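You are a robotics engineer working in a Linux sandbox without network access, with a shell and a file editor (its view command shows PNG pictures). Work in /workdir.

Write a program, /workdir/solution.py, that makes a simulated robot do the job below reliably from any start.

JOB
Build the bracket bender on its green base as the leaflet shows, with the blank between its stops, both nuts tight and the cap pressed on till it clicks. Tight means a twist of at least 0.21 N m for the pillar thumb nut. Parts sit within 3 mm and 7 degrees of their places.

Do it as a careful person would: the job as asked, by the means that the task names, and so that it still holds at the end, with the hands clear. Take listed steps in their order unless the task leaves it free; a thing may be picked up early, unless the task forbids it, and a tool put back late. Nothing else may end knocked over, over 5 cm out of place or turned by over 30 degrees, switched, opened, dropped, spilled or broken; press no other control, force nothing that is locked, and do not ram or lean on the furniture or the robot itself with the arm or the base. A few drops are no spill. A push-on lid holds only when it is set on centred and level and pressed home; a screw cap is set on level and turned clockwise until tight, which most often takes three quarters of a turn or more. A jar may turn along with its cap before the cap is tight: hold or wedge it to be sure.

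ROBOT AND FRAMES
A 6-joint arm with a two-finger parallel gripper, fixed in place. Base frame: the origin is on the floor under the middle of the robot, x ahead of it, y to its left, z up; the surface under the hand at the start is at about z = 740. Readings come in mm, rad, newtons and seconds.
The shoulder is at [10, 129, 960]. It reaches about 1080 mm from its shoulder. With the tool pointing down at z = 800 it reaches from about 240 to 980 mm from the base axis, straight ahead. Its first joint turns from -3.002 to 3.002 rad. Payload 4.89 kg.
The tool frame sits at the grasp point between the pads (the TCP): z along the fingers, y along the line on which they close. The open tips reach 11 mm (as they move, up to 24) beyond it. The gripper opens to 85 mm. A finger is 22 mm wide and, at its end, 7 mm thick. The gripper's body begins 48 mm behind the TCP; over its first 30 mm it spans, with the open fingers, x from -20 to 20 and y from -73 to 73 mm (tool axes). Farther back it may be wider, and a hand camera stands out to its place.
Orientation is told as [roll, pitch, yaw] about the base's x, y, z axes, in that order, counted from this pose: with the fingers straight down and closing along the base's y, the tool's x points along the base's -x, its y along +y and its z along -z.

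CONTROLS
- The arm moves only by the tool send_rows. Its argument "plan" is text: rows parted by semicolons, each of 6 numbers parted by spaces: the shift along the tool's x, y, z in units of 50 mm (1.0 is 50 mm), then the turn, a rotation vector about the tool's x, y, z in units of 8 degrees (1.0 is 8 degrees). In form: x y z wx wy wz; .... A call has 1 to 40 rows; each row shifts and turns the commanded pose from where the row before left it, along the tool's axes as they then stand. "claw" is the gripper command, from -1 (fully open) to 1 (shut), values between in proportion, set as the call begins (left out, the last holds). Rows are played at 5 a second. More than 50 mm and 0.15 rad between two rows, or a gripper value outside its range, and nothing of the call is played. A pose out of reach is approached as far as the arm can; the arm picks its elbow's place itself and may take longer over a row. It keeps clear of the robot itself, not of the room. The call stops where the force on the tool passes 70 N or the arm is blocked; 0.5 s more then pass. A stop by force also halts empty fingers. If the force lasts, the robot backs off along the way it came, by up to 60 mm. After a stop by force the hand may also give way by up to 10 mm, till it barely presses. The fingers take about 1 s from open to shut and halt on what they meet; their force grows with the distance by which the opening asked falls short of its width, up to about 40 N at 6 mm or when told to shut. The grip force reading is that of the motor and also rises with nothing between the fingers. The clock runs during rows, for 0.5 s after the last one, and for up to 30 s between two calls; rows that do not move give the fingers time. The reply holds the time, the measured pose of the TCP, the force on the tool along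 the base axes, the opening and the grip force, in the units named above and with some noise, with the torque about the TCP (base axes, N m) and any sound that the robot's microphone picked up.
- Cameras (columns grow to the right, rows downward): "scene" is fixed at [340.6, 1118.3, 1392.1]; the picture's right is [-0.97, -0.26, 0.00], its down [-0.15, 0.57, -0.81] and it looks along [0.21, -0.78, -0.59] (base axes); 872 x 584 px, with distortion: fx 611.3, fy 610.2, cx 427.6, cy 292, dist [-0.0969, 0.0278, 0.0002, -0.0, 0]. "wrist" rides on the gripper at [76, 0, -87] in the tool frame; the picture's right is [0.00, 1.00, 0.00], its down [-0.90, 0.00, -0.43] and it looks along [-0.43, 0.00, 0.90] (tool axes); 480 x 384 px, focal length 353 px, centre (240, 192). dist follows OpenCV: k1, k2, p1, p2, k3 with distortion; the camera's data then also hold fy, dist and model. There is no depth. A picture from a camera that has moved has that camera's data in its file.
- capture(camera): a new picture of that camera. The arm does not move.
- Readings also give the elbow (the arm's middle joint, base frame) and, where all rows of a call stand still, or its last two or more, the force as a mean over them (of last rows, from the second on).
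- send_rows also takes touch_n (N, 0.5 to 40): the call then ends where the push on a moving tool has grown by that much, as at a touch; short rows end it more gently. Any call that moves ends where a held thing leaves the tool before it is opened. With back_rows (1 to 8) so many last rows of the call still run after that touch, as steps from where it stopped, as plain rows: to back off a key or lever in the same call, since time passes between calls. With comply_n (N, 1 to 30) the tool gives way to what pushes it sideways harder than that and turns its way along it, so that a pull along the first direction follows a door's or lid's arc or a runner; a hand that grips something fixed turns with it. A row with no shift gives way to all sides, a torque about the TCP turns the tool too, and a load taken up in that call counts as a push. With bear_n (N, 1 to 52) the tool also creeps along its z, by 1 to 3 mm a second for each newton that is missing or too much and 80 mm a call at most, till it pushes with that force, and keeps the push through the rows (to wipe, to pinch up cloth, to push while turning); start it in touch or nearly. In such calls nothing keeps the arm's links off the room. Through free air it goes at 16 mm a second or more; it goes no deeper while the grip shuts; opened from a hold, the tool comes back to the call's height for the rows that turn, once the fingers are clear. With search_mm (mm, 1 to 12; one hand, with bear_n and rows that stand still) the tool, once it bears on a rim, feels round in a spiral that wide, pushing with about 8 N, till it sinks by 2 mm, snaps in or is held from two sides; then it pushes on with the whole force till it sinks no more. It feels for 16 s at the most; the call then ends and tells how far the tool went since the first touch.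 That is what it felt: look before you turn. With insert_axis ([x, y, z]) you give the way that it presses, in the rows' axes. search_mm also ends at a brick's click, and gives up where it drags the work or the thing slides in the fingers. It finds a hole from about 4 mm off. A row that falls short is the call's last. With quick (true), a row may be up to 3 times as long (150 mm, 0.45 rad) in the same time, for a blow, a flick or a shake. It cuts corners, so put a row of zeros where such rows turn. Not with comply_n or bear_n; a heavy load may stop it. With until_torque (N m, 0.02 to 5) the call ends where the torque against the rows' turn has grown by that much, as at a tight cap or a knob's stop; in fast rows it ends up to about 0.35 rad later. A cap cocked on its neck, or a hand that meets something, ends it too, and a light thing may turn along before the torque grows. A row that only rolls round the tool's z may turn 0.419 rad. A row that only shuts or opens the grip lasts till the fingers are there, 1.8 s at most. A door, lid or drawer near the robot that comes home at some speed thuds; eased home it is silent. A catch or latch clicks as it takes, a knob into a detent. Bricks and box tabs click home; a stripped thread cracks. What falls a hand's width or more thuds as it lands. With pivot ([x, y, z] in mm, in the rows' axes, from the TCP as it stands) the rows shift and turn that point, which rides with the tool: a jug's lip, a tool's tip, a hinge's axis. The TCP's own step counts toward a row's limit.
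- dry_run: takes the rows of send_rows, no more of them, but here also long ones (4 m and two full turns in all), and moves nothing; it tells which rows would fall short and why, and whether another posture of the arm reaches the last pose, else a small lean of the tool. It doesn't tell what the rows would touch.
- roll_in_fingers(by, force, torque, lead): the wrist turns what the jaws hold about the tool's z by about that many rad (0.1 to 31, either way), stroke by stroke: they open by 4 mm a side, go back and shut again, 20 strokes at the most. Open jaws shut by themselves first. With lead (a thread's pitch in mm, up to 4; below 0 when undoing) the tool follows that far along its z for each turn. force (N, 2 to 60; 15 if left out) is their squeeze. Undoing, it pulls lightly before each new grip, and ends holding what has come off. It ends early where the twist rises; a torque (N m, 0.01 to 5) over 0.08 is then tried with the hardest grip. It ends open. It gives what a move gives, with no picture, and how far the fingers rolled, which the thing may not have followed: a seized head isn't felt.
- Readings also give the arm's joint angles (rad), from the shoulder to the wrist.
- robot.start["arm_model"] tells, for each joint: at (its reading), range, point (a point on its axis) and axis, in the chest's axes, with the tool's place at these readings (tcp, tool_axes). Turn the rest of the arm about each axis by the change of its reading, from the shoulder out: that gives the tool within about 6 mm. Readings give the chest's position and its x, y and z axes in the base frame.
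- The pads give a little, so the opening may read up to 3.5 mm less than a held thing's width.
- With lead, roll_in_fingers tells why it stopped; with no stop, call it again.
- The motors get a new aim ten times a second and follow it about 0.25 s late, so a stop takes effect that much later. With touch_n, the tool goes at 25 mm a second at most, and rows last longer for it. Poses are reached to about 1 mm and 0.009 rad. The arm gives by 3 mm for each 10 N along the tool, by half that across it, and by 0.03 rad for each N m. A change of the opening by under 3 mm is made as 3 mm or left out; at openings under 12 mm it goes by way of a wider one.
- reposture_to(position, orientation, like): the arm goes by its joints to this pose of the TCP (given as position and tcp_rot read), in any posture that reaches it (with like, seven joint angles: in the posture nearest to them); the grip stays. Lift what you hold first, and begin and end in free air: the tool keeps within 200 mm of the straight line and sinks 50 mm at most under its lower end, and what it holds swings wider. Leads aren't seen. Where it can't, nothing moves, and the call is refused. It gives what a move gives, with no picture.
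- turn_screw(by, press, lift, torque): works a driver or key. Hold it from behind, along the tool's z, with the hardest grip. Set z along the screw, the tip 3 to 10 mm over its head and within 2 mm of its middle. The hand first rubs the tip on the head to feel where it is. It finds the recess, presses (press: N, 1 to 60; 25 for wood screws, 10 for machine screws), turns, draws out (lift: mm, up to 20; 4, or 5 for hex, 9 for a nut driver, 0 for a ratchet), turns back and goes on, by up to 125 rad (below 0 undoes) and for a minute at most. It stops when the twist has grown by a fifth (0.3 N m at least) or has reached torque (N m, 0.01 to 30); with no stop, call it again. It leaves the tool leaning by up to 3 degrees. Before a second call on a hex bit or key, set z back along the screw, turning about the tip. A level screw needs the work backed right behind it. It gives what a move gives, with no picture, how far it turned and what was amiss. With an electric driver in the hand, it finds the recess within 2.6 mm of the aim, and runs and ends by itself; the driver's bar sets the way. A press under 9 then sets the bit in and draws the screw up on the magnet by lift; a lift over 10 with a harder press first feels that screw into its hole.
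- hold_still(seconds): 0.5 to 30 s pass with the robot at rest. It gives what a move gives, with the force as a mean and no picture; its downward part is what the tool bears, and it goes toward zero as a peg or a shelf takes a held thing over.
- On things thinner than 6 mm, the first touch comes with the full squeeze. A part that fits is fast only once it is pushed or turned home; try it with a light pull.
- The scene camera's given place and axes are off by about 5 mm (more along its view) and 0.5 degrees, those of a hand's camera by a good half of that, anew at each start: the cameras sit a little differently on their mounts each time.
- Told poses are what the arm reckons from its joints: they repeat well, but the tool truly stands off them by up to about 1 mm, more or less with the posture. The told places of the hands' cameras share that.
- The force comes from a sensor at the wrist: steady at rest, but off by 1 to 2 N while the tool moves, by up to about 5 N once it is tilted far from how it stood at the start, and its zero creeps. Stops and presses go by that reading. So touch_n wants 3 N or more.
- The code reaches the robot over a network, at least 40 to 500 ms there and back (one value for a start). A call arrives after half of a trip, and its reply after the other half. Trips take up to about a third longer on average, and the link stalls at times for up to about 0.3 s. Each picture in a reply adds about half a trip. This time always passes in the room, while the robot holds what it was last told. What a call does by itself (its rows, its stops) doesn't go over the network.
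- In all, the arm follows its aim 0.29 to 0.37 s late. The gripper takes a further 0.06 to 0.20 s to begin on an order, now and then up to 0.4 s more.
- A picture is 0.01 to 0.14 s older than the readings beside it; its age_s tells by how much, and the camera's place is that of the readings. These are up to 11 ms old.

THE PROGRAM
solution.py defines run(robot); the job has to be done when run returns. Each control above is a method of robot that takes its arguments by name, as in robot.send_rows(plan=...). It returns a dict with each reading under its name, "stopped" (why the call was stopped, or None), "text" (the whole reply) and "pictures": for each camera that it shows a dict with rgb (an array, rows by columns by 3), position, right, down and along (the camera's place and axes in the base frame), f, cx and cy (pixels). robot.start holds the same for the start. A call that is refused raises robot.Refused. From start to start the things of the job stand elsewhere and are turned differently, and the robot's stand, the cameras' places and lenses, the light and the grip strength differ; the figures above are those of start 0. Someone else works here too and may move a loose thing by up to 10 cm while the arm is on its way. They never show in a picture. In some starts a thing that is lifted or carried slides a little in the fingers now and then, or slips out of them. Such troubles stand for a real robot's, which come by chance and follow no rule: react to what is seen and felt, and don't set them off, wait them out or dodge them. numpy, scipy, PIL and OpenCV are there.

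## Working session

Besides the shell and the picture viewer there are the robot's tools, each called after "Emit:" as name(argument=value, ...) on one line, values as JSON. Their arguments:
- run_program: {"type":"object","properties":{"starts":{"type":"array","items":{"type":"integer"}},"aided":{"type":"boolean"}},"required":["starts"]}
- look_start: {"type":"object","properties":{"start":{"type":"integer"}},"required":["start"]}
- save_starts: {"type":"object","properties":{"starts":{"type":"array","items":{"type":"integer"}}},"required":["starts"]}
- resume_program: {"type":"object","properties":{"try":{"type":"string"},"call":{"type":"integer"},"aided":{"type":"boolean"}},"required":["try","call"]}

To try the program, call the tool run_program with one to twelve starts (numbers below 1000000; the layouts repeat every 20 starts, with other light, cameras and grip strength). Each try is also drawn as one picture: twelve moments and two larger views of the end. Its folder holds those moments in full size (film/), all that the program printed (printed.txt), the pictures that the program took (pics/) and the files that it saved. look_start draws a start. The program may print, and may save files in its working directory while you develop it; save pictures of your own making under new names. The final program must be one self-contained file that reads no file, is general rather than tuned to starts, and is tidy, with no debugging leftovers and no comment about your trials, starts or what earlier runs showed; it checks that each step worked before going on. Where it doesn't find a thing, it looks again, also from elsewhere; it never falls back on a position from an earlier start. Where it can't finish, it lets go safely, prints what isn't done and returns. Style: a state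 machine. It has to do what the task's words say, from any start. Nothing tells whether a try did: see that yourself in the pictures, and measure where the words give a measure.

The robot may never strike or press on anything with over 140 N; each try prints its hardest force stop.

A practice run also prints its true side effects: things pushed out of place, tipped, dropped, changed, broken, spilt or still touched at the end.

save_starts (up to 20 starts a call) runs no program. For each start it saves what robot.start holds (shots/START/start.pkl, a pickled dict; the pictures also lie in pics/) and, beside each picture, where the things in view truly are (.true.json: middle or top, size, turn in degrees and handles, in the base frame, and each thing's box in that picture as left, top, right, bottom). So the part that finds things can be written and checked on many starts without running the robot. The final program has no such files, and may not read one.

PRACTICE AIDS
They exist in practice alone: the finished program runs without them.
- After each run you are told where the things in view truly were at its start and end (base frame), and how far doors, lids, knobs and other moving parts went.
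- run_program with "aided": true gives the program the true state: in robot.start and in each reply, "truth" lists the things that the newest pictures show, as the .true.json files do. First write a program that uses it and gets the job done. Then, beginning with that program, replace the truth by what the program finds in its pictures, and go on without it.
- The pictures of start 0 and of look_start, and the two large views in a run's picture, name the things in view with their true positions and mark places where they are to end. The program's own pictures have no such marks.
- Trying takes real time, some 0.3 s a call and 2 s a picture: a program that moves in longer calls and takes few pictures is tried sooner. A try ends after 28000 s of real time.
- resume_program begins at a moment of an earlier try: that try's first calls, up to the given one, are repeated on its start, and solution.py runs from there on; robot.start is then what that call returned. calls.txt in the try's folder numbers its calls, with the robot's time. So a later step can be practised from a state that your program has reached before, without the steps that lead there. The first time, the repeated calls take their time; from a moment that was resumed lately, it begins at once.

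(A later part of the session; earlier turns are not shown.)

```bash
cd /workdir; wc -l src/*; cat build.sh
```

```text
   80 src/00_head.py
   62 src/05_dev.py
  193 src/10_shapes.py
  116 src/20_kit.py
  119 src/30_view.py
  242 src/40_find.py
  112 src/50_arm.py
  166 src/60_bench.py
  147 src/70_grips.py
  320 src/80_build.py
 1557 total
#!/bin/bash
# ./build.sh [dev [folder call state] | final]
cd /workdir; cat src/[0-9]*.py > tmp/bb.py
if [ "$1" = dev ]; then cp tmp/bb.py solution.py; if [ -n "$2" ]; then sed -i "s/^RESUME = None/RESUME = ('$2', $3, '$4')/" solution.py; fi; fi
if [ "$1" = final ]; then grep -v '# dev$' tmp/bb.py > tmp/final.py; fi
```

```bash
cd /workdir; cat src/00_head.py src/05_dev.py src/10_shapes.py src/20_kit.py
```

```text
"""Builds the bracket bender as its leaflet shows.

Units are mm, rad and N. A pose is a 4 x 4 matrix in the robot's base frame.
Things are found by laying the edges of their drawings over the pictures.
"""
import collections
import functools
import itertools

import cv2
import numpy as np
from scipy.optimize import least_squares
from scipy.spatial.transform import Rotation

cv2.setNumThreads(1)

# ---------------------------------------------------------------- geometry

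UP = np.array([0.0, 0.0, 1.0])
DOWN = np.diag([-1.0, 1.0, -1.0, 1.0])


def shift(x=0.0, y=0.0, z=0.0):
    pose = np.eye(4)
    pose[:3, 3] = x, y, z
    return pose


def turn(x=0.0, y=0.0, z=0.0):
    """The pose of a turn by this rotation vector."""
    pose = np.eye(4)
    pose[:3, :3] = cv2.Rodrigues(np.array([x, y, z], float))[0]
    return pose


def inverse(pose):
    back = np.eye(4)
    back[:3, :3] = pose[:3, :3].T
    back[:3, 3] = -pose[:3, :3].T @ pose[:3, 3]
    return back


def carry(pose, points):
    return np.asarray(points) @ pose[:3, :3].T + pose[:3, 3]


def rotvec(pose):
    return Rotation.from_matrix(pose[:3, :3]).as_rotvec()


def unit(v):
    return v / (np.linalg.norm(v, axis=-1, keepdims=True) + 1e-12)


def wrap(angle, period=2 * np.pi):
    return (angle + period / 2) % period - period / 2


def heading(pose, axis=0):
    return np.arctan2(pose[1, axis], pose[0, axis])


def lean(pose):
    """The angle between a pose's z axis and the vertical."""
    return np.arccos(np.clip(pose[2, 2], -1, 1))


def apart(a, b):
    """The level distance between two poses."""
    return np.linalg.norm(a[:2, 3] - b[:2, 3])


def nudged(pose, step, about):
    """The pose after a shift and a turn about a point, both along the base axes."""
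    return shift(*(about + step[:3])) @ turn(*step[3:]) @ shift(*-about) @ pose


def hand_down(x, y, z, yaw=0.0):
    return shift(x, y, z) @ turn(z=yaw) @ DOWN

import os, time, pickle, traceback  # dev
np.set_printoptions(precision=2, suppress=True, linewidth=200)  # dev
LOG = {"file": None, "n": 0, "calls": 0}  # dev
def log(*a):  # dev
    line = " ".join("%.2f" % x if isinstance(x, (float, np.floating)) else str(x) for x in a)  # dev
    (LOG["file"].write(line + "\n"), LOG["file"].flush()) if LOG["file"] else print(line)  # dev
def ps(t):  # dev
    p = t.pose  # dev
    return '%s (%.1f %.1f %.1f) L%.1f Y%.1f' % (t.kind.name if t.kind else '', *t.middle, np.degrees(lean(p)), np.degrees(heading(p, 0 if abs(p[2, 2]) > .9 else 2)))  # dev
def dp(a, b):  # dev
    d = inverse(a) @ b  # dev
    return '(%.2f %.2f %.2f | %.1f %.1f %.1f)' % (*d[:3, 3], *np.degrees(rotvec(d)))  # dev
def keep(name, view, things, **more):  # dev
    if LOG["file"]:  # dev
        LOG["n"] += 1  # dev
        d = dict(jpg=cv2.imencode(".png", view.rgb)[1], lens=view.lens, pose=view.pose, tool=view.tool, screens=[s.pose for s in view.screens], things=[(t.kind.name, t.pose) for t in things], **more)  # dev
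        pickle.dump(d, open("v%03d_%s.pkl" % (LOG["n"], name), "wb"))  # dev
        log("  [v%03d %s]" % (LOG["n"], name))  # dev
def plain(x):  # dev
    if isinstance(x, Thing): return ("T", x.kind.name, x.pose, id(x))  # dev
    if isinstance(x, Kind): return ("K", x.name)  # dev
    if isinstance(x, Grip): return ("G", tuple(x))  # dev
    if isinstance(x, Step): return ("S", STEPS.index(x))  # dev
    if isinstance(x, list): return ("L", [plain(v) for v in x])  # dev
    return ("V", x)  # dev
def unplain(x, memo):  # dev
    kinds = {k.name: k for k in globals().values() if isinstance(k, Kind)}  # dev
    if x[0] == "T": return memo.setdefault(x[3], kinds[x[1]].at(x[2]))  # dev
    if x[0] == "K": return kinds[x[1]]  # dev
    if x[0] == "G": return Grip(*x[1])  # dev
    if x[0] == "S": return STEPS[x[1]]  # dev
    if x[0] == "L": return [unplain(v, memo) for v in x[1]]  # dev
    return x[1]  # dev
def snapshot(builder, state):  # dev
    skip = ("robot", "arm", "bench", "planner")  # dev
    d = [{k: plain(v) for k, v in vars(o).items() if k not in skip} for o in (builder, builder.bench)]  # dev
    with open("states.pkl", "ab") as f: pickle.dump((LOG["calls"], state.__name__, d), f)  # dev
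def restore(robot):  # dev
    LOG["file"] = open("log.txt", "w")  # dev
    for name in ("send_rows", "capture", "dry_run", "roll_in_fingers", "hold_still"):  # dev
        def counted(f=getattr(robot, name), name=name, **k):  # dev
            LOG["calls"] += 1  # dev
            r = f(**k)  # dev
            if name != "capture" and name != "dry_run":  # dev
                with open("replies.txt", "a") as out: out.write("%d %s %s\n   %s\n" % (LOG["calls"], name, {a: (b if a != "plan" else b.count(";") + 1) for a, b in k.items()}, r["text"].split("truth")[0].replace("\n", " | ")[:900]))  # dev
            return r  # dev
        setattr(robot, name, counted)  # dev
    if RESUME:  # dev
        folder, call, name = RESUME  # dev
        first = pickle.load(open("/workdir/runs/%s/first.pkl" % folder, "rb"))  # dev
        for k in first: robot.start.setdefault(k, first[k])  # dev
        with open("/workdir/runs/%s/states.pkl" % folder, "rb") as f:  # dev
            while True:  # dev
                n, state, d = pickle.load(f)  # dev
                if n == call and state == name: break  # dev
        builder, memo = Builder(robot), {}  # dev
        LOG["calls"] = call  # dev
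        for o, dd in zip((builder, builder.bench), d):  # dev
            for k, v in dd.items(): setattr(o, k, unplain(v, memo))  # dev
    pickle.dump({k: v for k, v in robot.start.items() if k != "pictures"}, open("first.pkl", "wb"))  # dev
    if RESUME: return builder, getattr(builder, name)  # dev
RESUME = None  # dev

# ---------------------------------------------------------------- shapes

class Round:
    """An upright cylinder or cone frustum."""

    def __init__(self, radius, z0, z1, top=None, x=0.0, y=0.0):
        self.r0, self.r1 = radius, radius if top is None else top
        self.z0, self.z1, self.x, self.y = z0, z1, x, y

    def distance(self, p):
        z = p[..., 2]
        radius = self.r0
        if self.r1 != self.r0:
            radius = np.interp(z, (self.z0, self.z1), (self.r0, self.r1))
        side = np.hypot(p[..., 0] - self.x, p[..., 1] - self.y) - radius
        return np.maximum(side, np.maximum(self.z0 - z, z - self.z1))

    def rim(self, radius, z, count):
        a = np.arange(count) * 2 * np.pi / count
        return (np.c_[self.x + radius * np.cos(a), self.y + radius * np.sin(a), np.full(count, z)],
                np.c_[-np.sin(a), np.cos(a), np.zeros(count)] * np.pi * radius / count)

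    def edges(self):
        return [self.rim(r, z, int(14 + 2 * r)) for r, z in ((self.r0, self.z0), (self.r1, self.z1))]

    def outline(self, eye):
        """Points on the two lines along which the wall turns away from the eye."""
        dx, dy = eye[0] - self.x, eye[1] - self.y
        far = np.hypot(dx, dy)
        if self.r0 != self.r1 or far < 1.05 * self.r0 or self.z1 - self.z0 < 3:
            return np.zeros((0, 3))
        z = spread(self.z0, self.z1, 2.0)
        a = np.repeat(np.arctan2(dy, dx) + np.arccos(self.r0 / far) * np.array([-1, 1]), len(z))
        return np.c_[self.x + self.r0 * np.cos(a), self.y + self.r0 * np.sin(a), np.tile(z, 2)]

    def skin(self):
        count = int(8 + self.r0)
        rings = [(np.interp(z, (self.z0, self.z1), (self.r0, self.r1)), z) for z in spread(self.z0, self.z1, 5.0)]
        for radius, z in ((self.r0, self.z0), (self.r1, self.z1)):
            rings += [(r, z) for r in spread(0, radius, 2.5)]
        return np.vstack([self.rim(r, z, count)[0] for r, z in rings])


class Prism:
    """An upright prism over a convex outline, given anticlockwise."""

    def __init__(self, corners, z0, z1):
        self.corners, self.z0, self.z1 = np.array(corners, float), z0, z1
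        along = unit(np.roll(self.corners, -1, 0) - self.corners)
        self.normals = np.c_[along[:, 1], -along[:, 0]]
        self.offsets = (self.normals * self.corners).sum(1)

    def distance(self, p):
        far = np.maximum(self.z0 - p[..., 2], p[..., 2] - self.z1)
        for (nx, ny), offset in zip(self.normals, self.offsets):
            far = np.maximum(far, p[..., 0] * nx + p[..., 1] * ny - offset)
        return far

    def edges(self):
        lines = []
        for a, b in zip(self.corners, np.roll(self.corners, -1, 0)):
            lines += [([*a, self.z0], [*b, self.z0]), ([*a, self.z1], [*b, self.z1]), ([*a, self.z0], [*a, self.z1])]
        found = []
        for a, b in np.array(lines):
            length = np.linalg.norm(b - a)
            if length > 3:
                s = spread(0, length, 2.0 + length / 50)
                found.append((a + np.outer(s, unit(b - a)), np.tile(s[0] * unit(b - a), (len(s), 1))))
        return found

    def outline(self, eye):
        return np.zeros((0, 3))

    def skin(self):
        low, high = self.corners.min(0), self.corners.max(0)
        gap = 3.0 + (high - low).max() / 20
        grid = list(itertools.product(spread(low[0], high[0], gap), spread(low[1], high[1], gap)))
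        points = [[*q, z] for q in grid for z in (self.z0, self.z1)]
        for a, b in zip(self.corners, np.roll(self.corners, -1, 0)):
            points += [[*(a + s * unit(b - a)), z] for s in spread(0, np.linalg.norm(b - a), gap)
                       for z in spread(self.z0, self.z1, gap)]
        return np.array(points)


def spread(low, high, gap):
    """The middles of about gap-long pieces of a range."""
    count = max(1, int(round((high - low) / gap)))
    return low + (np.arange(count) + 0.5) * (high - low) / count


def block(x0, x1, y0, y1, z0, z1):
    return Prism([(x0, y0), (x1, y0), (x1, y1), (x0, y1)], z0, z1)


def slab(length, width, z0, z1):
    return block(-length / 2, length / 2, -width / 2, width / 2, z0, z1)


def turned(profile, x=0.0, y=0.0):
    """The frusta of a lathe part whose (radius, height) corners are listed from the foot up."""
    return [Round(r0, z0, z1, r1, x, y) for (r0, z0), (r1, z1) in zip(profile, profile[1:]) if z1 > z0]


class Shape:
    """Solids less cuts, with sample points on its creases and on its skin."""

    def __init__(self, solids, cuts=()):
        self.solids, self.cuts = list(solids), list(cuts)
        pieces = self.solids + self.cuts
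        points, tangents = map(np.vstack, zip(*(edge for piece in pieces for edge in piece.edges())))
        first = np.unique(np.round(points, 2) + 0.0, axis=0, return_index=True)[1]
        points, tangents = points[first], tangents[first]
        u = unit(np.cross(tangents, [0.31, 0.52, 0.8]))
        v = np.cross(unit(tangents), u)
        a = np.linspace(0, 2 * np.pi, 48, endpoint=False)[:, None, None]
        filled = (self.distance(points + 0.15 * (u * np.cos(a) + v * np.sin(a))) < 0).mean(0)
        crease = (filled > 0.1) & (filled < 0.9) & (abs(filled - 0.5) > 0.07)
        self.points, self.tangents = points[crease], tangents[crease]
        skin = np.vstack([piece.skin() for piece in self.solids])
        around = self.distance(skin + 0.2 * np.vstack([np.eye(3), -np.eye(3)])[:, None])
        self.skin = skin[(around.max(0) > 0) & (around.min(0) < 0)]
        self.hull = np.vstack([self.points, self.skin])
        self.low, self.high = self.hull.min(0), self.hull.max(0)
        self.middle = (self.low + self.high) / 2
        self.size = np.linalg.norm(self.hull - self.middle, axis=1).max()

    def distance(self, p):
        """About how far the points lie outside the shape; below zero inside."""
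        far = self.solids[0].distance(p)
        for solid in self.solids[1:]:
            far = np.minimum(far, solid.distance(p))
        for cut in self.cuts:
            far = np.maximum(far, -cut.distance(p))
        return far

    def hides(self, points, eye):
        """Which of the points this shape hides from the eye (all in the shape's own frame)."""
        rays = unit(eye - points)
        with np.errstate(divide="ignore", invalid="ignore"):
            a, b = (self.low - points) / rays, (self.high - points) / rays
        enter = np.maximum(np.nanmax(np.minimum(a, b), 1), 0.5)
        leave = np.minimum(np.nanmin(np.maximum(a, b), 1), np.linalg.norm(eye - points, axis=1))
        hidden = np.zeros(len(points), bool)
        crossing = leave > enter
        if crossing.any():
            share = np.linspace(0.01, 1, 20)[:, None] ** 1.6
            depth = enter[crossing] + share * (leave - enter)[crossing]
            hidden[crossing] = (self.distance(points[crossing] + depth[..., None] * rays[crossing]) < -0.04).any(0)
        return hidden

    def edges(self, eye):
        """The creases and outlines that face the eye, as the middles and the halves of short strokes."""
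        outline = np.vstack([solid.outline(eye) for solid in self.solids])
        outline = outline[self.distance(outline) > -0.05]
        points = np.vstack([self.points, outline])
        tangents = np.vstack([self.tangents, np.tile(UP, (len(outline), 1))])
        seen = ~self.hides(points, eye)
        return points[seen], tangents[seen]



class Thing:
    """A shape at a pose."""

    def __init__(self, shape, pose, kind=None):
        self.shape, self.pose, self.kind = shape, pose, kind

    def at(self, pose):
        return Thing(self.shape, pose, self.kind)

    @property
    def middle(self):
        return carry(self.pose, self.shape.middle)

    @property
    def hull(self):
        return carry(self.pose, self.shape.hull)

    def distance(self, points):
        return self.shape.distance(carry(inverse(self.pose), points))

    def near(self, point, radius):
        local = carry(inverse(self.pose), point)
        return np.linalg.norm(local - np.clip(local, self.shape.low, self.shape.high)) < radius

    def sunk_in(self, others):
        """The share of this thing's skin that lies inside other things."""
        points, inside = self.hull, False
        for other in others:
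            if other.near(self.middle, self.shape.size):
                inside = inside | (other.distance(points) < -2)
        return np.mean(inside)

# ---------------------------------------------------------------- drawings

TABLE_Z = 740.0
BOARD_TOP = 8.8
PILLAR_X, DOWEL_X, STOP_X = 90.0, 40.0, 61.4
SHOULDER, PILLAR_TOP = 70.0, 90.0
BOTH = (-1, 1)


class Kind:
    """A kind of thing: its drawing, its colour, and how it rests and is held.

    band: the heights between which the pads hold it; widths: its width along its y and x;
    period: the turn after which it looks the same; rests: the leans at which it can lie.
    """

    def __init__(self, name, colour, shape, band=None, widths=(), period=0.0, rests=(0,), offsets=(0,)):
        self.name, self.colour, self.shape = name, colour, shape
        self.band, self.widths, self.period, self.rests = band, widths, period, np.radians(rests)
        self.offsets, self.height = offsets, shape.high[2]

    def at(self, pose):
        return Thing(self.shape, pose, self)


def ring(outer, bore, height):
    return Shape([Round(outer, 0, height)], [Round(bore, 0, height)])


def pillar(x):
    return turned([(6.9, 0), (6.9, SHOULDER - 1.6), (5.8, SHOULDER), (4, SHOULDER),
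                   (4, PILLAR_TOP - 1.2), (3, PILLAR_TOP)], x)


def board(*fixtures):
    return [slab(250, 230, 0, BOARD_TOP), block(-125, 125, 107, 115, BOARD_TOP, 24), *fixtures]


def peg(x, y, radius, height):
    return Round(radius, BOARD_TOP, BOARD_TOP + height, x=x, y=y)


BASE = Kind("base", "green",
            Shape([slab(229.6, 91.8, -18, 0), *pillar(-PILLAR_X), *pillar(PILLAR_X)],
                  [Round(4.1, -12, 0, x=s * DOWEL_X) for s in BOTH]), period=np.pi)
DIE_BOARD = Kind("die board", "wood", Shape(
    board(block(-2, 54, -88, -66, BOARD_TOP, 23), block(66, 116, -88, -66, BOARD_TOP, 23),
          block(14, 22, -22, 18, BOARD_TOP, 20.8), block(74, 82, -22, 18, BOARD_TOP, 20.8),
          peg(-98, -62.5, 10.5, 8), peg(-46, -62.5, 10.5, 8), peg(-85, 7, 5.5, 11), peg(-85, 65, 5.5, 11)),
    [Round(r, BOARD_TOP + 1, 23, x=x, y=-77) for r, x in ((4.4, 9), (4.4, 43), (3.5, 76), (3.5, 106))]),
    period=2 * np.pi)
PUNCH_BOARD = Kind("punch board", "wood", Shape(
    board(block(-60, -51, 41, 102, BOARD_TOP, 16.8), block(51, 60, 41, 102, BOARD_TOP, 16.8),
          peg(-14, -75, 6, 11), peg(-14, -3, 6, 11), peg(42, -75, 9, 8), peg(42, -3, 9, 8))), period=2 * np.pi)
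LEAFLET = Kind("leaflet", "steel", Shape([slab(297, 418, 0, 2)]), period=np.pi, rests=[-62])

DOWEL = Kind("dowel", "steel", Shape(turned([(2.9, 0), (4, 1.4), (4, 28.6), (2.9, 30)])),
             (17, 30), [8], rests=[0, 90])
DIE = Kind("die", "steel",
           Shape([block(16.4, 68, -28, 28, 0, 24), block(-68, -16.4, -28, 28, 0, 24), slab(40, 56, 0, 8.8)],
                 [Round(4.2, 0, 24, x=s * DOWEL_X) for s in BOTH] + [Round(3.1, 11, 24, x=s * STOP_X) for s in BOTH]),
           (9, 24), [56], np.pi, offsets=(-28, 28))
STOP = Kind("stop", "brass", Shape(turned([(1.8, 0), (3, 1.5), (3, 12), (3.9, 12), (3.9, 25.2), (2.8, 27)])),
            (15, 27), [7.8], rests=[0, 90, 180])
BLANK = Kind("blank", "steel",
             Shape([Prism([(57, -23.6), (57, 23.6), (16, 27), (-16, 27),
                           (-57, 23.6), (-57, -23.6), (-16, -27), (16, -27)], 0, 1.5)]),
             (-5, 1.5), [54], np.pi)
SEAT = Kind("spring seat", "dark", ring(15.9, 7.6, 4.8), (-1.5, 4.8), [32])
SPRING = Kind("spring", "red",
              Shape(turned([(13.3, 0), (14.4, 1.2), (14.4, 43.4), (13.3, 44.6)]), [Round(7.4, 0, 44.6)]),
              (28, 44.6), [28.8], rests=[0, 90])
PLATE = Kind("plate", "brass",
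             Shape([slab(219.8, 54, 0, 11.8)], [slab(29.4, 32.2, 0, 11.8)]
                   + [Round(11.3, 0, 11.8, x=s * PILLAR_X) for s in BOTH]),
             (-1, 11.8), [54], np.pi)
BUSH = Kind("bush", "brass",
            Shape(turned([(9.3, 0), (10.8, 2.2), (10.8, 12), (15, 12), (15, 19.5)]), [Round(7.2, 0, 19.5)]),
            (13, 19.5), [30], rests=[0, 66, 180])
PUNCH = Kind("punch", "dark",
             Shape([slab(24, 27, 0, 2.5), slab(28.8, 31.6, 2.5, 33), slab(43.8, 35.6, 33, 42.2),
                    *turned([(6.8, 42.2), (6.8, 52.6), (5.6, 54)])]),
             (34.2, 42.2), [35.6, 43.8], np.pi, rests=[0, 82])
WASHER = Kind("washer", "steel", ring(13.9, 4.3, 3.6), (0, 3.6), [28])
NUT = Kind("nut", "dark", Shape([Round(10.5, 0, 4.5), Round(13.8, 4.5, 17.5)], [Round(4.1, 0, 17.5)]),
           (6, 17.5), [28], rests=[0, 90, 180])
CAP = Kind("cap", "dark", Shape(turned([(14.8, 0), (14.8, 17), (9, 20.5)]), [Round(7, 0, 12)]),
           (4, 17), [29.6], rests=[0, 90, 180])

# Where each board offers its parts: the foot's place in the board's frame.
HOMES = {
    DIE_BOARD: [(DIE, 48, 66, BOARD_TOP), (BLANK, 48, -2, 20.8), (SEAT, -98, -62.5, 16.8), (SEAT, -46, -62.5, 16.8),
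                (SPRING, -85, 7, BOARD_TOP), (SPRING, -85, 65, BOARD_TOP), (STOP, 76, -77, 11), (STOP, 106, -77, 11),
                (DOWEL, 9, -77, BOARD_TOP + 1), (DOWEL, 43, -77, BOARD_TOP + 1)],
    PUNCH_BOARD: [(PLATE, 0, 71.5, 16.8), (WASHER, 42, -75, 16.8), (WASHER, 42, -3, 16.8),
                  (PUNCH, -85, -3, BOARD_TOP), (BUSH, -14, -75, BOARD_TOP), (BUSH, -14, -3, BOARD_TOP),
                  (NUT, 98, -75, BOARD_TOP), (NUT, 98, -3, BOARD_TOP), (CAP, -85, -75, BOARD_TOP)],
}

# The hand, in the tool frame; a finger's frame is at its tip, on the pad's face.
FINGER = Shape([block(-11, 11, 0, 7, -37, 0), block(-8, 8, 7, 13.5, -37, -7),
                block(-14, 14, 0, 16, -60, -35), block(-14, 14, 16, 40, -75, -41)])
PALM = Shape([slab(40, 128, -100, -48), Round(39, -200, -92), block(-55, -30, -22, 22, -127, -86),
              block(35, 100, -14, 14, -135, -86)])
EYE, GAZE = np.array([76, 0, -87]), np.array([-0.36, 0, 0.933])


def tip_reach(width):
    """How far the finger tips stand beyond the TCP at this opening."""
    return np.interp(width, [0, 9, 17, 30, 42.5, 64, 85.3], [24.4, 24.7, 24.7, 23.9, 22.9, 18.4, 11.1])


def finger_poses(width):
    return [turn(z=side) @ shift(0, width / 2, tip_reach(width)) for side in (0, np.pi)]
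```

```bash
cd /workdir; cat src/30_view.py src/40_find.py
```

```text
# ---------------------------------------------------------------- pictures

def camera_pose(picture):
    pose = shift(*picture["position"])
    u, _, vt = np.linalg.svd(np.array([picture["right"], picture["down"], picture["along"]], float).T)
    pose[:3, :3] = u @ vt
    return pose


class View:
    """A picture, with the pose of its camera and the fingers that stand in its way."""

    def __init__(self, picture, tool, width, correction=np.eye(4)):
        self.lens = np.array([[picture["f"], 0, picture["cx"] - 0.5],
                              [0, picture.get("fy", picture["f"]), picture["cy"] - 0.5], [0, 0, 1]])
        self.rgb = np.ascontiguousarray(picture["rgb"])
        if picture.get("dist") is not None:
            self.rgb = cv2.undistort(self.rgb, self.lens, np.array(picture["dist"]))
        self.told = camera_pose(picture)
        self.pose, self.tool = self.told @ correction, tool
        self.screens = [Thing(FINGER, self.tool @ pose) for pose in finger_poses(width)]
        self.size, self.mask = self.rgb.shape[1::-1], np.full(self.rgb.shape[:2], 255, np.uint8)

    @property
    def eye(self):
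        return self.pose[:3, 3]

    def project(self, points):
        local = (points - self.eye) @ self.pose[:3, :3] @ self.lens.T
        return local[..., :2] / np.maximum(local[..., 2:], 1.0)

    def covers(self, point, radius):
        """Whether some of the ground within this radius of a point may be in the picture."""
        margin = radius * self.lens[0, 0] / np.linalg.norm(point - self.eye)
        return (abs(self.project(point) - self.lens[:2, 2]) < self.lens[:2, 2] + 0.5 * margin).all()

    def shows(self, points, others=()):
        """Which of the points lie in the picture with nothing in front of them."""
        pixels = self.project(points)
        seen = ((pixels >= 2) & (pixels <= np.array(self.size) - 3)).all(-1)
        if not seen.any():
            return seen
        middle = points[seen].mean(0)
        size = np.linalg.norm(points[seen] - middle, axis=1).max()
        ray = self.eye - middle
        for other in itertools.chain(self.screens, others):
            offset = other.middle - middle
            off_ray = np.linalg.norm(offset - ray * np.clip(offset @ ray / (ray @ ray), 0, 1))
            if off_ray < size + other.shape.size and seen.any():
                back = inverse(other.pose)
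                seen[seen] = ~other.shape.hides(carry(back, points[seen]), carry(back, self.eye))
        return seen

    def sample(self, image, pixels):
        pixels = np.float32(pixels).reshape(len(pixels), -1, 2)
        return cv2.remap(image, pixels, None, cv2.INTER_LINEAR, borderMode=cv2.BORDER_REPLICATE)

    def laid_flat(self, image, corner, step, count, z, border=cv2.BORDER_CONSTANT):
        """An image of this view, laid on a square of the level plane at height z."""
        plane = self.lens @ self.pose[:3, :3].T @ np.c_[np.eye(3)[:, :2] * step, [*corner, z] - self.eye]
        return cv2.warpPerspective(image, plane, (count, count), flags=cv2.INTER_LINEAR | cv2.WARP_INVERSE_MAP,
                                   borderMode=border)

    def edges_of(self, thing, others=()):
        """The middles of the visible edge strokes of a thing, and their halves in the picture."""
        points, halves = thing.shape.edges(carry(inverse(thing.pose), self.eye))
        points, halves = carry(thing.pose, points), halves @ thing.pose[:3, :3].T
        seen = self.shows(points, others)
        return points[seen], self.project((points + halves)[seen]) - self.project(points[seen])

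    def slopes(self, points, normals, reach):
        """Offsets along each point's normal (px, in halves), and how steeply the colour changes there."""
        offsets = np.arange(-np.ceil(reach) - 1.25, np.ceil(reach) + 1.3, 0.5)
        pixels = self.project(points)[:, None] + offsets[:, None] * normals[:, None]
        along = 0.7 * across(normals)[:, None]
        colour = sum(self.sample(self.rgb, pixels + k * along).astype(np.float32) for k in (-1, 0, 1))
        colour = np.log(colour / 3 + 30)
        return offsets[:-3] + 0.75, np.linalg.norm(colour[:, 3:] - colour[:, :-3], axis=2)

    def find_edges(self, points, normals, reach):
        """How far along each normal the picture's edge lies (px), and how strong it is."""
        offsets, slope = self.slopes(points, normals, reach)
        before, here, after = slope[:, :-2], slope[:, 1:-1], slope[:, 2:]
        peak = (here > before) & (here >= after)
        where = offsets[1:-1] + 0.25 * (before - after) / np.minimum(before - 2 * here + after, -1e-6) * peak
        merit = peak * here / (here + 0.15) * np.exp(-(where / reach) ** 2) * (abs(where) <= reach)
        rows, best = np.arange(len(points)), merit.argmax(1)
        return where[rows, best], here[rows, best] * (merit[rows, best] > 0)

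    def levers(self, points, normals, about):
        """How each edge point moves along its normal (px) per shift and per turn about a point."""
        here = self.project(points)
        pull = np.stack([((self.project(points + 0.05 * e) - here) * normals).sum(1) for e in np.eye(3)], 1) / 0.05
        return np.hstack([pull, np.cross(points - about, pull)])

    def blot(self, thing, rim):
        """Masks the pixels that a thing made of prisms covers."""
        for solid in thing.shape.solids:
            corners = carry(thing.pose, [[*q, z] for q in solid.corners for z in (solid.z0, solid.z1)])
            outline = cv2.convexHull(np.int32(self.project(corners).clip(-9e3, 9e3)))
            cv2.fillConvexPoly(self.mask, outline, 0)
            cv2.polylines(self.mask, [outline], True, 0, rim)

    def explain(self, things, known):
        """Masks the pixels that the fingers, the edges of these things and the faces of large ones account for."""
        for finger in self.screens:
            self.blot(finger, 9)
        for thing in things:
            points, halves = self.edges_of(thing, [other for other in known if other is not thing])
            strokes = self.project(points)[:, None] + halves[:, None] * [[-1], [1]]
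            cv2.polylines(self.mask, list(np.int32(strokes * 16)), False, 0, 3, shift=4)
            if thing.kind in (LEAFLET, DIE, BLANK, PLATE):
                self.blot(thing, 9 if thing.kind is LEAFLET else 1)


def across(vectors):
    return unit(vectors[:, ::-1] * [1, -1])


# ---------------------------------------------------------------- finding things

RESTING = (20, 20, 0.7, 0.004, 0.004, 0.5)
LEANING = (9, 9, 9, 0.3, 0.3, 0.3)


def slide(thing, views, spans, others=(), axes=np.eye(3)):
    """The thing at the best of a grid of shifts along and turns about the axes, each within its span."""
    frame = np.kron(np.eye(2), axes)
    steps = np.array(list(itertools.product(*(np.linspace(-s, s, 17 if s else 1) for s in spans)))) @ frame.T
    total = np.zeros(len(steps))
    for view in views:
        points, halves = view.edges_of(thing, others)
        points, normals = points[::1 + len(points) // 200], across(halves)[::1 + len(points) // 200]
        if len(points) > 3:
            moves = np.float32(view.levers(points, normals, thing.middle) @ steps.T)
            reach = min(abs(moves).max(), 60) + 1
            offsets, slope = view.slopes(points, normals, reach)
            merit = cv2.dilate(slope / (slope + 0.15), np.ones((1, 1 + 2 * int(reach / 8))))
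            merit -= merit.mean(1, keepdims=True)
            columns = np.clip(np.rint((moves - offsets[0]) * 2).astype(int), 0, len(offsets) - 1)
            total += np.take_along_axis(merit, columns, 1).sum(0)
    return thing.at(nudged(thing.pose, steps[total.argmax()], thing.middle)) if total.any() else thing


def fit(thing, views, others=(), slack=RESTING, reaches=(4, 2.5, 1.5, 1.2), axes=np.eye(3)):
    """The thing, shifted and turned till its edges lie on those in the pictures.

    slack: how freely it may shift along and turn about the axes.
    """
    frame = np.kron(np.eye(2), axes)
    stiffness, moved = frame @ np.diag(np.array(slack) ** -2.0) @ frame.T, np.zeros(6)
    for reach in reaches:
        normal, pull = stiffness.copy(), -stiffness @ moved
        for view in views:
            points, halves = view.edges_of(thing, others)
            if len(points) > 3:
                miss, strength = view.find_edges(points, across(halves), reach)
                weight = strength ** 2 / (strength ** 2 + 0.08 ** 2) / (1 + (miss / (0.25 + reach / 4)) ** 2)
                levers = view.levers(points, across(halves), thing.middle)
                normal += levers.T @ (levers * weight[:, None])
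                pull += levers.T @ (miss * weight)
        step = np.linalg.solve(normal, pull)
        thing, moved = thing.at(nudged(thing.pose, step, thing.middle)), moved + step
    return thing


def support(thing, views, others=(), fresh=False):
    """The share of a thing's visible edges that the pictures confirm; if fresh, with edges of nothing else."""
    hits, count = 0.0, 0.0
    for view in views:
        points, halves = view.edges_of(thing, others)
        if len(points):
            miss, strength = view.find_edges(points, across(halves), 1.6)
            counts = view.sample(view.mask, view.project(points))[:, 0] / 255 if fresh else np.ones(len(points))
            hits += counts @ (strength ** 2 / (strength ** 2 + 0.06 ** 2) * np.exp(-(miss / 1.1) ** 2))
            count += 0.75 * counts.sum() + 0.25 * len(points)
    return hits / max(count, 0.6 * len(thing.shape.points))


def has_colour(thing, views, others=()):
    """Whether the pictures show the thing's own colour where it is thought to be."""
    skin = carry(thing.pose, thing.shape.skin[::1 + len(thing.shape.skin) // 100])
    samples = []
    for view in views:
        points = skin[view.shows(skin, [thing, *others])]
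        if len(points):
            samples.append(np.log(view.sample(view.rgb, view.project(points))[:, 0] + 8.0))
    if not samples:
        return False
    samples = np.vstack(samples)
    red, _, blue = np.median(samples - samples[:, 1:2], 0)
    if red > 0.45 or -blue - 1.5 * red > 0.16 and red > 0:
        return thing.kind.colour == ("red" if red > 0.45 else "brass")
    return red > -0.2 and red - blue < {"steel": 0.6, "dark": 0.3}.get(thing.kind.colour, -9)


def verdict(part, views, others, fresh=False):
    """How well the pictures bear a part out, from 0 to 1."""
    return support(part, views, others, fresh) if has_colour(part, views, others) else 0.0


def trued(part):
    """The part, set exactly upright or level if it nearly is."""
    slant = lean(part.pose)
    error = round(slant / (np.pi / 2)) * np.pi / 2 - slant
    axis = unit(np.cross(UP, part.pose[:3, 2]))
    return part.at(nudged(part.pose, np.r_[0, 0, 0, axis * error], part.middle)) if abs(error) < 0.03 else part


def settle(part, views, others, fresh=False):
    """A part fitted to the pictures, level or else leaning on something, and the verdict on it."""
    views = [view for view in views if view.covers(part.middle, part.shape.size)]
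    part = fit(part, views, others, reaches=(3, 2, 1.5, 1.2))
    score = verdict(part, views, others, fresh)
    span = min(7, 0.25 * part.shape.size)
    for slack in (RESTING, LEANING)[:len(views)]:
        if 0.15 < score < 0.6:
            if slack is RESTING:
                other = fit(slide(part, views, (span, span, 0, 0, 0, 0.15), others), views, others)
            else:
                other = fit(part, views, others, slack, np.geomspace(1.4 * span, 1.2, 8))
            if verdict(other, views, others, fresh) > score + (0.04 if slack is RESTING else 0.08):
                part, score = other, verdict(other, views, others, fresh)
    return trued(part), score


class Relief:
    """The unexplained edges of some pictures, laid on level planes round a place."""

    def __init__(self, views, centre, radius, step):
        self.views, self.step = views, step
        self.corner, self.count = np.array(centre[:2]) - radius, int(2 * radius / step)
        self.layers = {}

    def layer(self, level):
        """The mean edge direction at a level, as the cosine and the sine of twice its angle."""
        if level not in self.layers:
            total, weight = np.zeros((2, self.count, self.count), np.float32), 0.4
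            for view in self.views:
                square = self.corner, self.step, self.count, level * 3 * self.step
                fresh = view.laid_flat(view.mask, *square) / np.float32(255)
                if fresh.any():
                    flat = cv2.log(np.float32(view.laid_flat(view.rgb, *square, cv2.BORDER_REPLICATE)) + 30)
                    dx, dy = cv2.Sobel(flat, -1, 1, 0, scale=0.25), cv2.Sobel(flat, -1, 0, 1, scale=0.25)
                    cos, sin = (cv2.transform(v, np.ones((1, 3))) for v in (dy * dy - dx * dx, -2 * dx * dy))
                    total += np.array([cos, sin]) * (fresh / (cv2.magnitude(cos, sin) + 0.1 ** 2))
                    weight = weight + fresh
            self.layers[level] = [cv2.GaussianBlur(part / weight, (0, 0), 0.7) for part in total]
        return self.layers[level]

    def scores(self, thing):
        """How well the thing, which stands at the origin, would match at each place."""
        points, halves = thing.shape.edges(carry(inverse(thing.pose), [0.0, 0.0, 1e5]))
        points, halves = carry(thing.pose, points), halves @ thing.pose[:3, :3].T
        length = np.cumsum(np.linalg.norm(halves[:, :2], axis=1))
        level = np.searchsorted(length, spread(0, length[-1], max(length[-1] / 70, self.step)))
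        total = np.zeros((self.count, self.count), np.float32)
        for (x, y, z), (tx, ty, _) in zip(points[level] / self.step, halves[level]):
            x, y, angle = round(x), round(y), 2 * np.arctan2(ty, tx)
            source = np.s_[max(y, 0):self.count + min(y, 0), max(x, 0):self.count + min(x, 0)]
            target = total[max(-y, 0):self.count + min(-y, 0), max(-x, 0):self.count + min(-x, 0)]
            for part, share in zip(self.layer(round(z / 3)), (np.cos(angle), np.sin(angle))):
                cv2.scaleAdd(part[source], share / len(level), target, target)
        return total

    def peaks(self, things):
        """The places that suit one of these things, which stand at the origin; the best first."""
        best, which = np.zeros((self.count, self.count), np.float32), np.zeros((self.count, self.count), int)
        for number, thing in enumerate(things):
            scores = self.scores(thing)
            which[scores > best] = number
            best = np.maximum(best, scores)
        rows, columns = np.nonzero((best > 0.1) & (best == cv2.dilate(best, np.ones((7, 7)))))
        for index in np.argsort(-best[rows, columns])[:25]:
            thing = things[which[rows[index], columns[index]]]
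            yield thing.at(shift(*self.corner + self.step * np.array([columns[index], rows[index]])) @ thing.pose)


def laid(kind, slant, floor, rolls):
    """The thing over the origin, resting on a floor at this lean, after each of these turns about its axis."""
    for roll in rolls:
        thing = kind.at(turn(y=slant) @ turn(z=roll))
        x, y, _ = thing.middle
        yield thing.at(shift(-x, -y, floor - thing.hull[:, 2].min()) @ thing.pose)


def resting(kind, slant, floor, step, rolls):
    """The thing over the origin in each way that it can rest at this lean on this floor."""
    flat = abs(np.sin(slant)) < 0.1
    yaws = spread(0, kind.period if flat else 2 * np.pi, min(0.27, 3.2 * step / kind.shape.size))
    rolls = np.arange(rolls) * np.pi / rolls if kind.period and not flat else [0.0]
    return [thing.at(turn(z=yaw) @ thing.pose) for thing in laid(kind, slant, floor, rolls) for yaw in yaws]


def patches(kind, views, centre, radius, count):
    """The places where a patch of the base's green or of a board's wood colour has that thing's outline."""
    step, z = 5.0, TABLE_Z - kind.shape.low[2]
    corner, size = np.array(centre[:2]) - radius, int(2 * radius / step)
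    coloured = np.zeros((size, size), np.float32)
    for view in views:
        logs = np.log(np.float32(view.rgb) + 8)
        logs -= logs[..., 1:2]
        red, _, blue = cv2.split(logs - np.median(logs[::4, ::4], (0, 1)))
        tone = np.minimum(-red / 0.1, -blue / 0.04) if kind is BASE else np.minimum((red - blue) / 0.15, 20 * red + 2)
        coloured = np.maximum(coloured, view.laid_flat(np.clip(tone - 1, 0, 1), corner, step, size, z))
    coloured = cv2.morphologyEx(coloured, cv2.MORPH_CLOSE, cv2.getStructuringElement(cv2.MORPH_ELLIPSE, (15, 15)))
    x, y = np.meshgrid(*[step * np.arange(-40, 41)] * 2)
    yaws, scores = spread(0, np.pi, 0.06), []
    for yaw in yaws:
        far = kind.shape.solids[0].distance(carry(turn(z=-yaw), np.stack([x, y, 0 * x], -1)))
        inside, rim = far <= 0, (far > 0) & (far < 25)
        scores.append(cv2.filter2D(coloured, -1, np.float32(inside / inside.sum() - rim / rim.sum()),
                                   borderType=cv2.BORDER_CONSTANT))
    best, found = np.max(scores, 0), []
    while len(found) < count and best.max() > 0.3:
        row, column = np.unravel_index(best.argmax(), best.shape)
        yaw = yaws[np.argmax([score[row, column] for score in scores])]
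        found.append(kind.at(shift(*(corner + step * np.array([column, row])), z) @ turn(z=yaw)))
        cv2.circle(best, (int(column), int(row)), int(230 / step), 0, -1)
    return found


def calibrate(views, base):
    """The error in the camera's told pose and the base's true pose, from views of the base; or None."""
    seen = []
    for view in views:
        guess = fit(slide(base, [view], (10, 10, 0, 0, 0, 0.03)), [view], slack=(20, 20, 20, 0.05, 0.05, 0.1))
        if support(guess, [view]) > 0.45:
            points = view.edges_of(guess)[0][::3]
            seen.append((view, carry(inverse(guess.pose), points), view.project(points)))
    if len(seen) < len(views) - 2:
        return None

    def unpack(x):
        return shift(*x[:3]) @ turn(*x[3:6]), nudged(base.pose, x[6:], base.pose[:3, 3])

    def misses(x):
        correction, pose = unpack(x)
        found = [x / [3, 3, 3, 0.008, 0.008, 0.008, 20, 20, 3, 0.002, 0.002, 0.1]]
        for view, points, pixels in seen:
            view.pose = view.told @ correction
            found.append(0.3 * (view.project(carry(pose, points)) - pixels).ravel())
        return np.concatenate(found)

    result = least_squares(misses, np.zeros(12), loss="soft_l1", x_scale="jac")
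    log("cal rms", np.sqrt(np.mean(result.fun[12:] ** 2)) / 0.3, result.x[:3], np.degrees(result.x[3:6]), len(seen))  # dev
    correction, pose = unpack(result.x)
    return correction, base.at(pose)


def best_board(seed, view, kinds):
    """The board that a patch of wood most likely is, judged by its own edges and by those of its largest part."""
    tried = []
    for kind, quarter in itertools.product(kinds, range(4)):
        guess = kind.at(seed.pose @ turn(z=quarter * np.pi / 2))
        guess = fit(slide(guess, [view], (20, 20, 0, 0, 0, 0.08)), [view], reaches=(3, 2, 1.5))
        part = HOMES[kind][0][0].at(guess.pose @ shift(*HOMES[kind][0][1:]))
        tried.append((support(guess, [view], [part]) + 0.7 * support(part, [view], [guess]), guess))
    return max(tried, key=lambda pair: pair[0])
```

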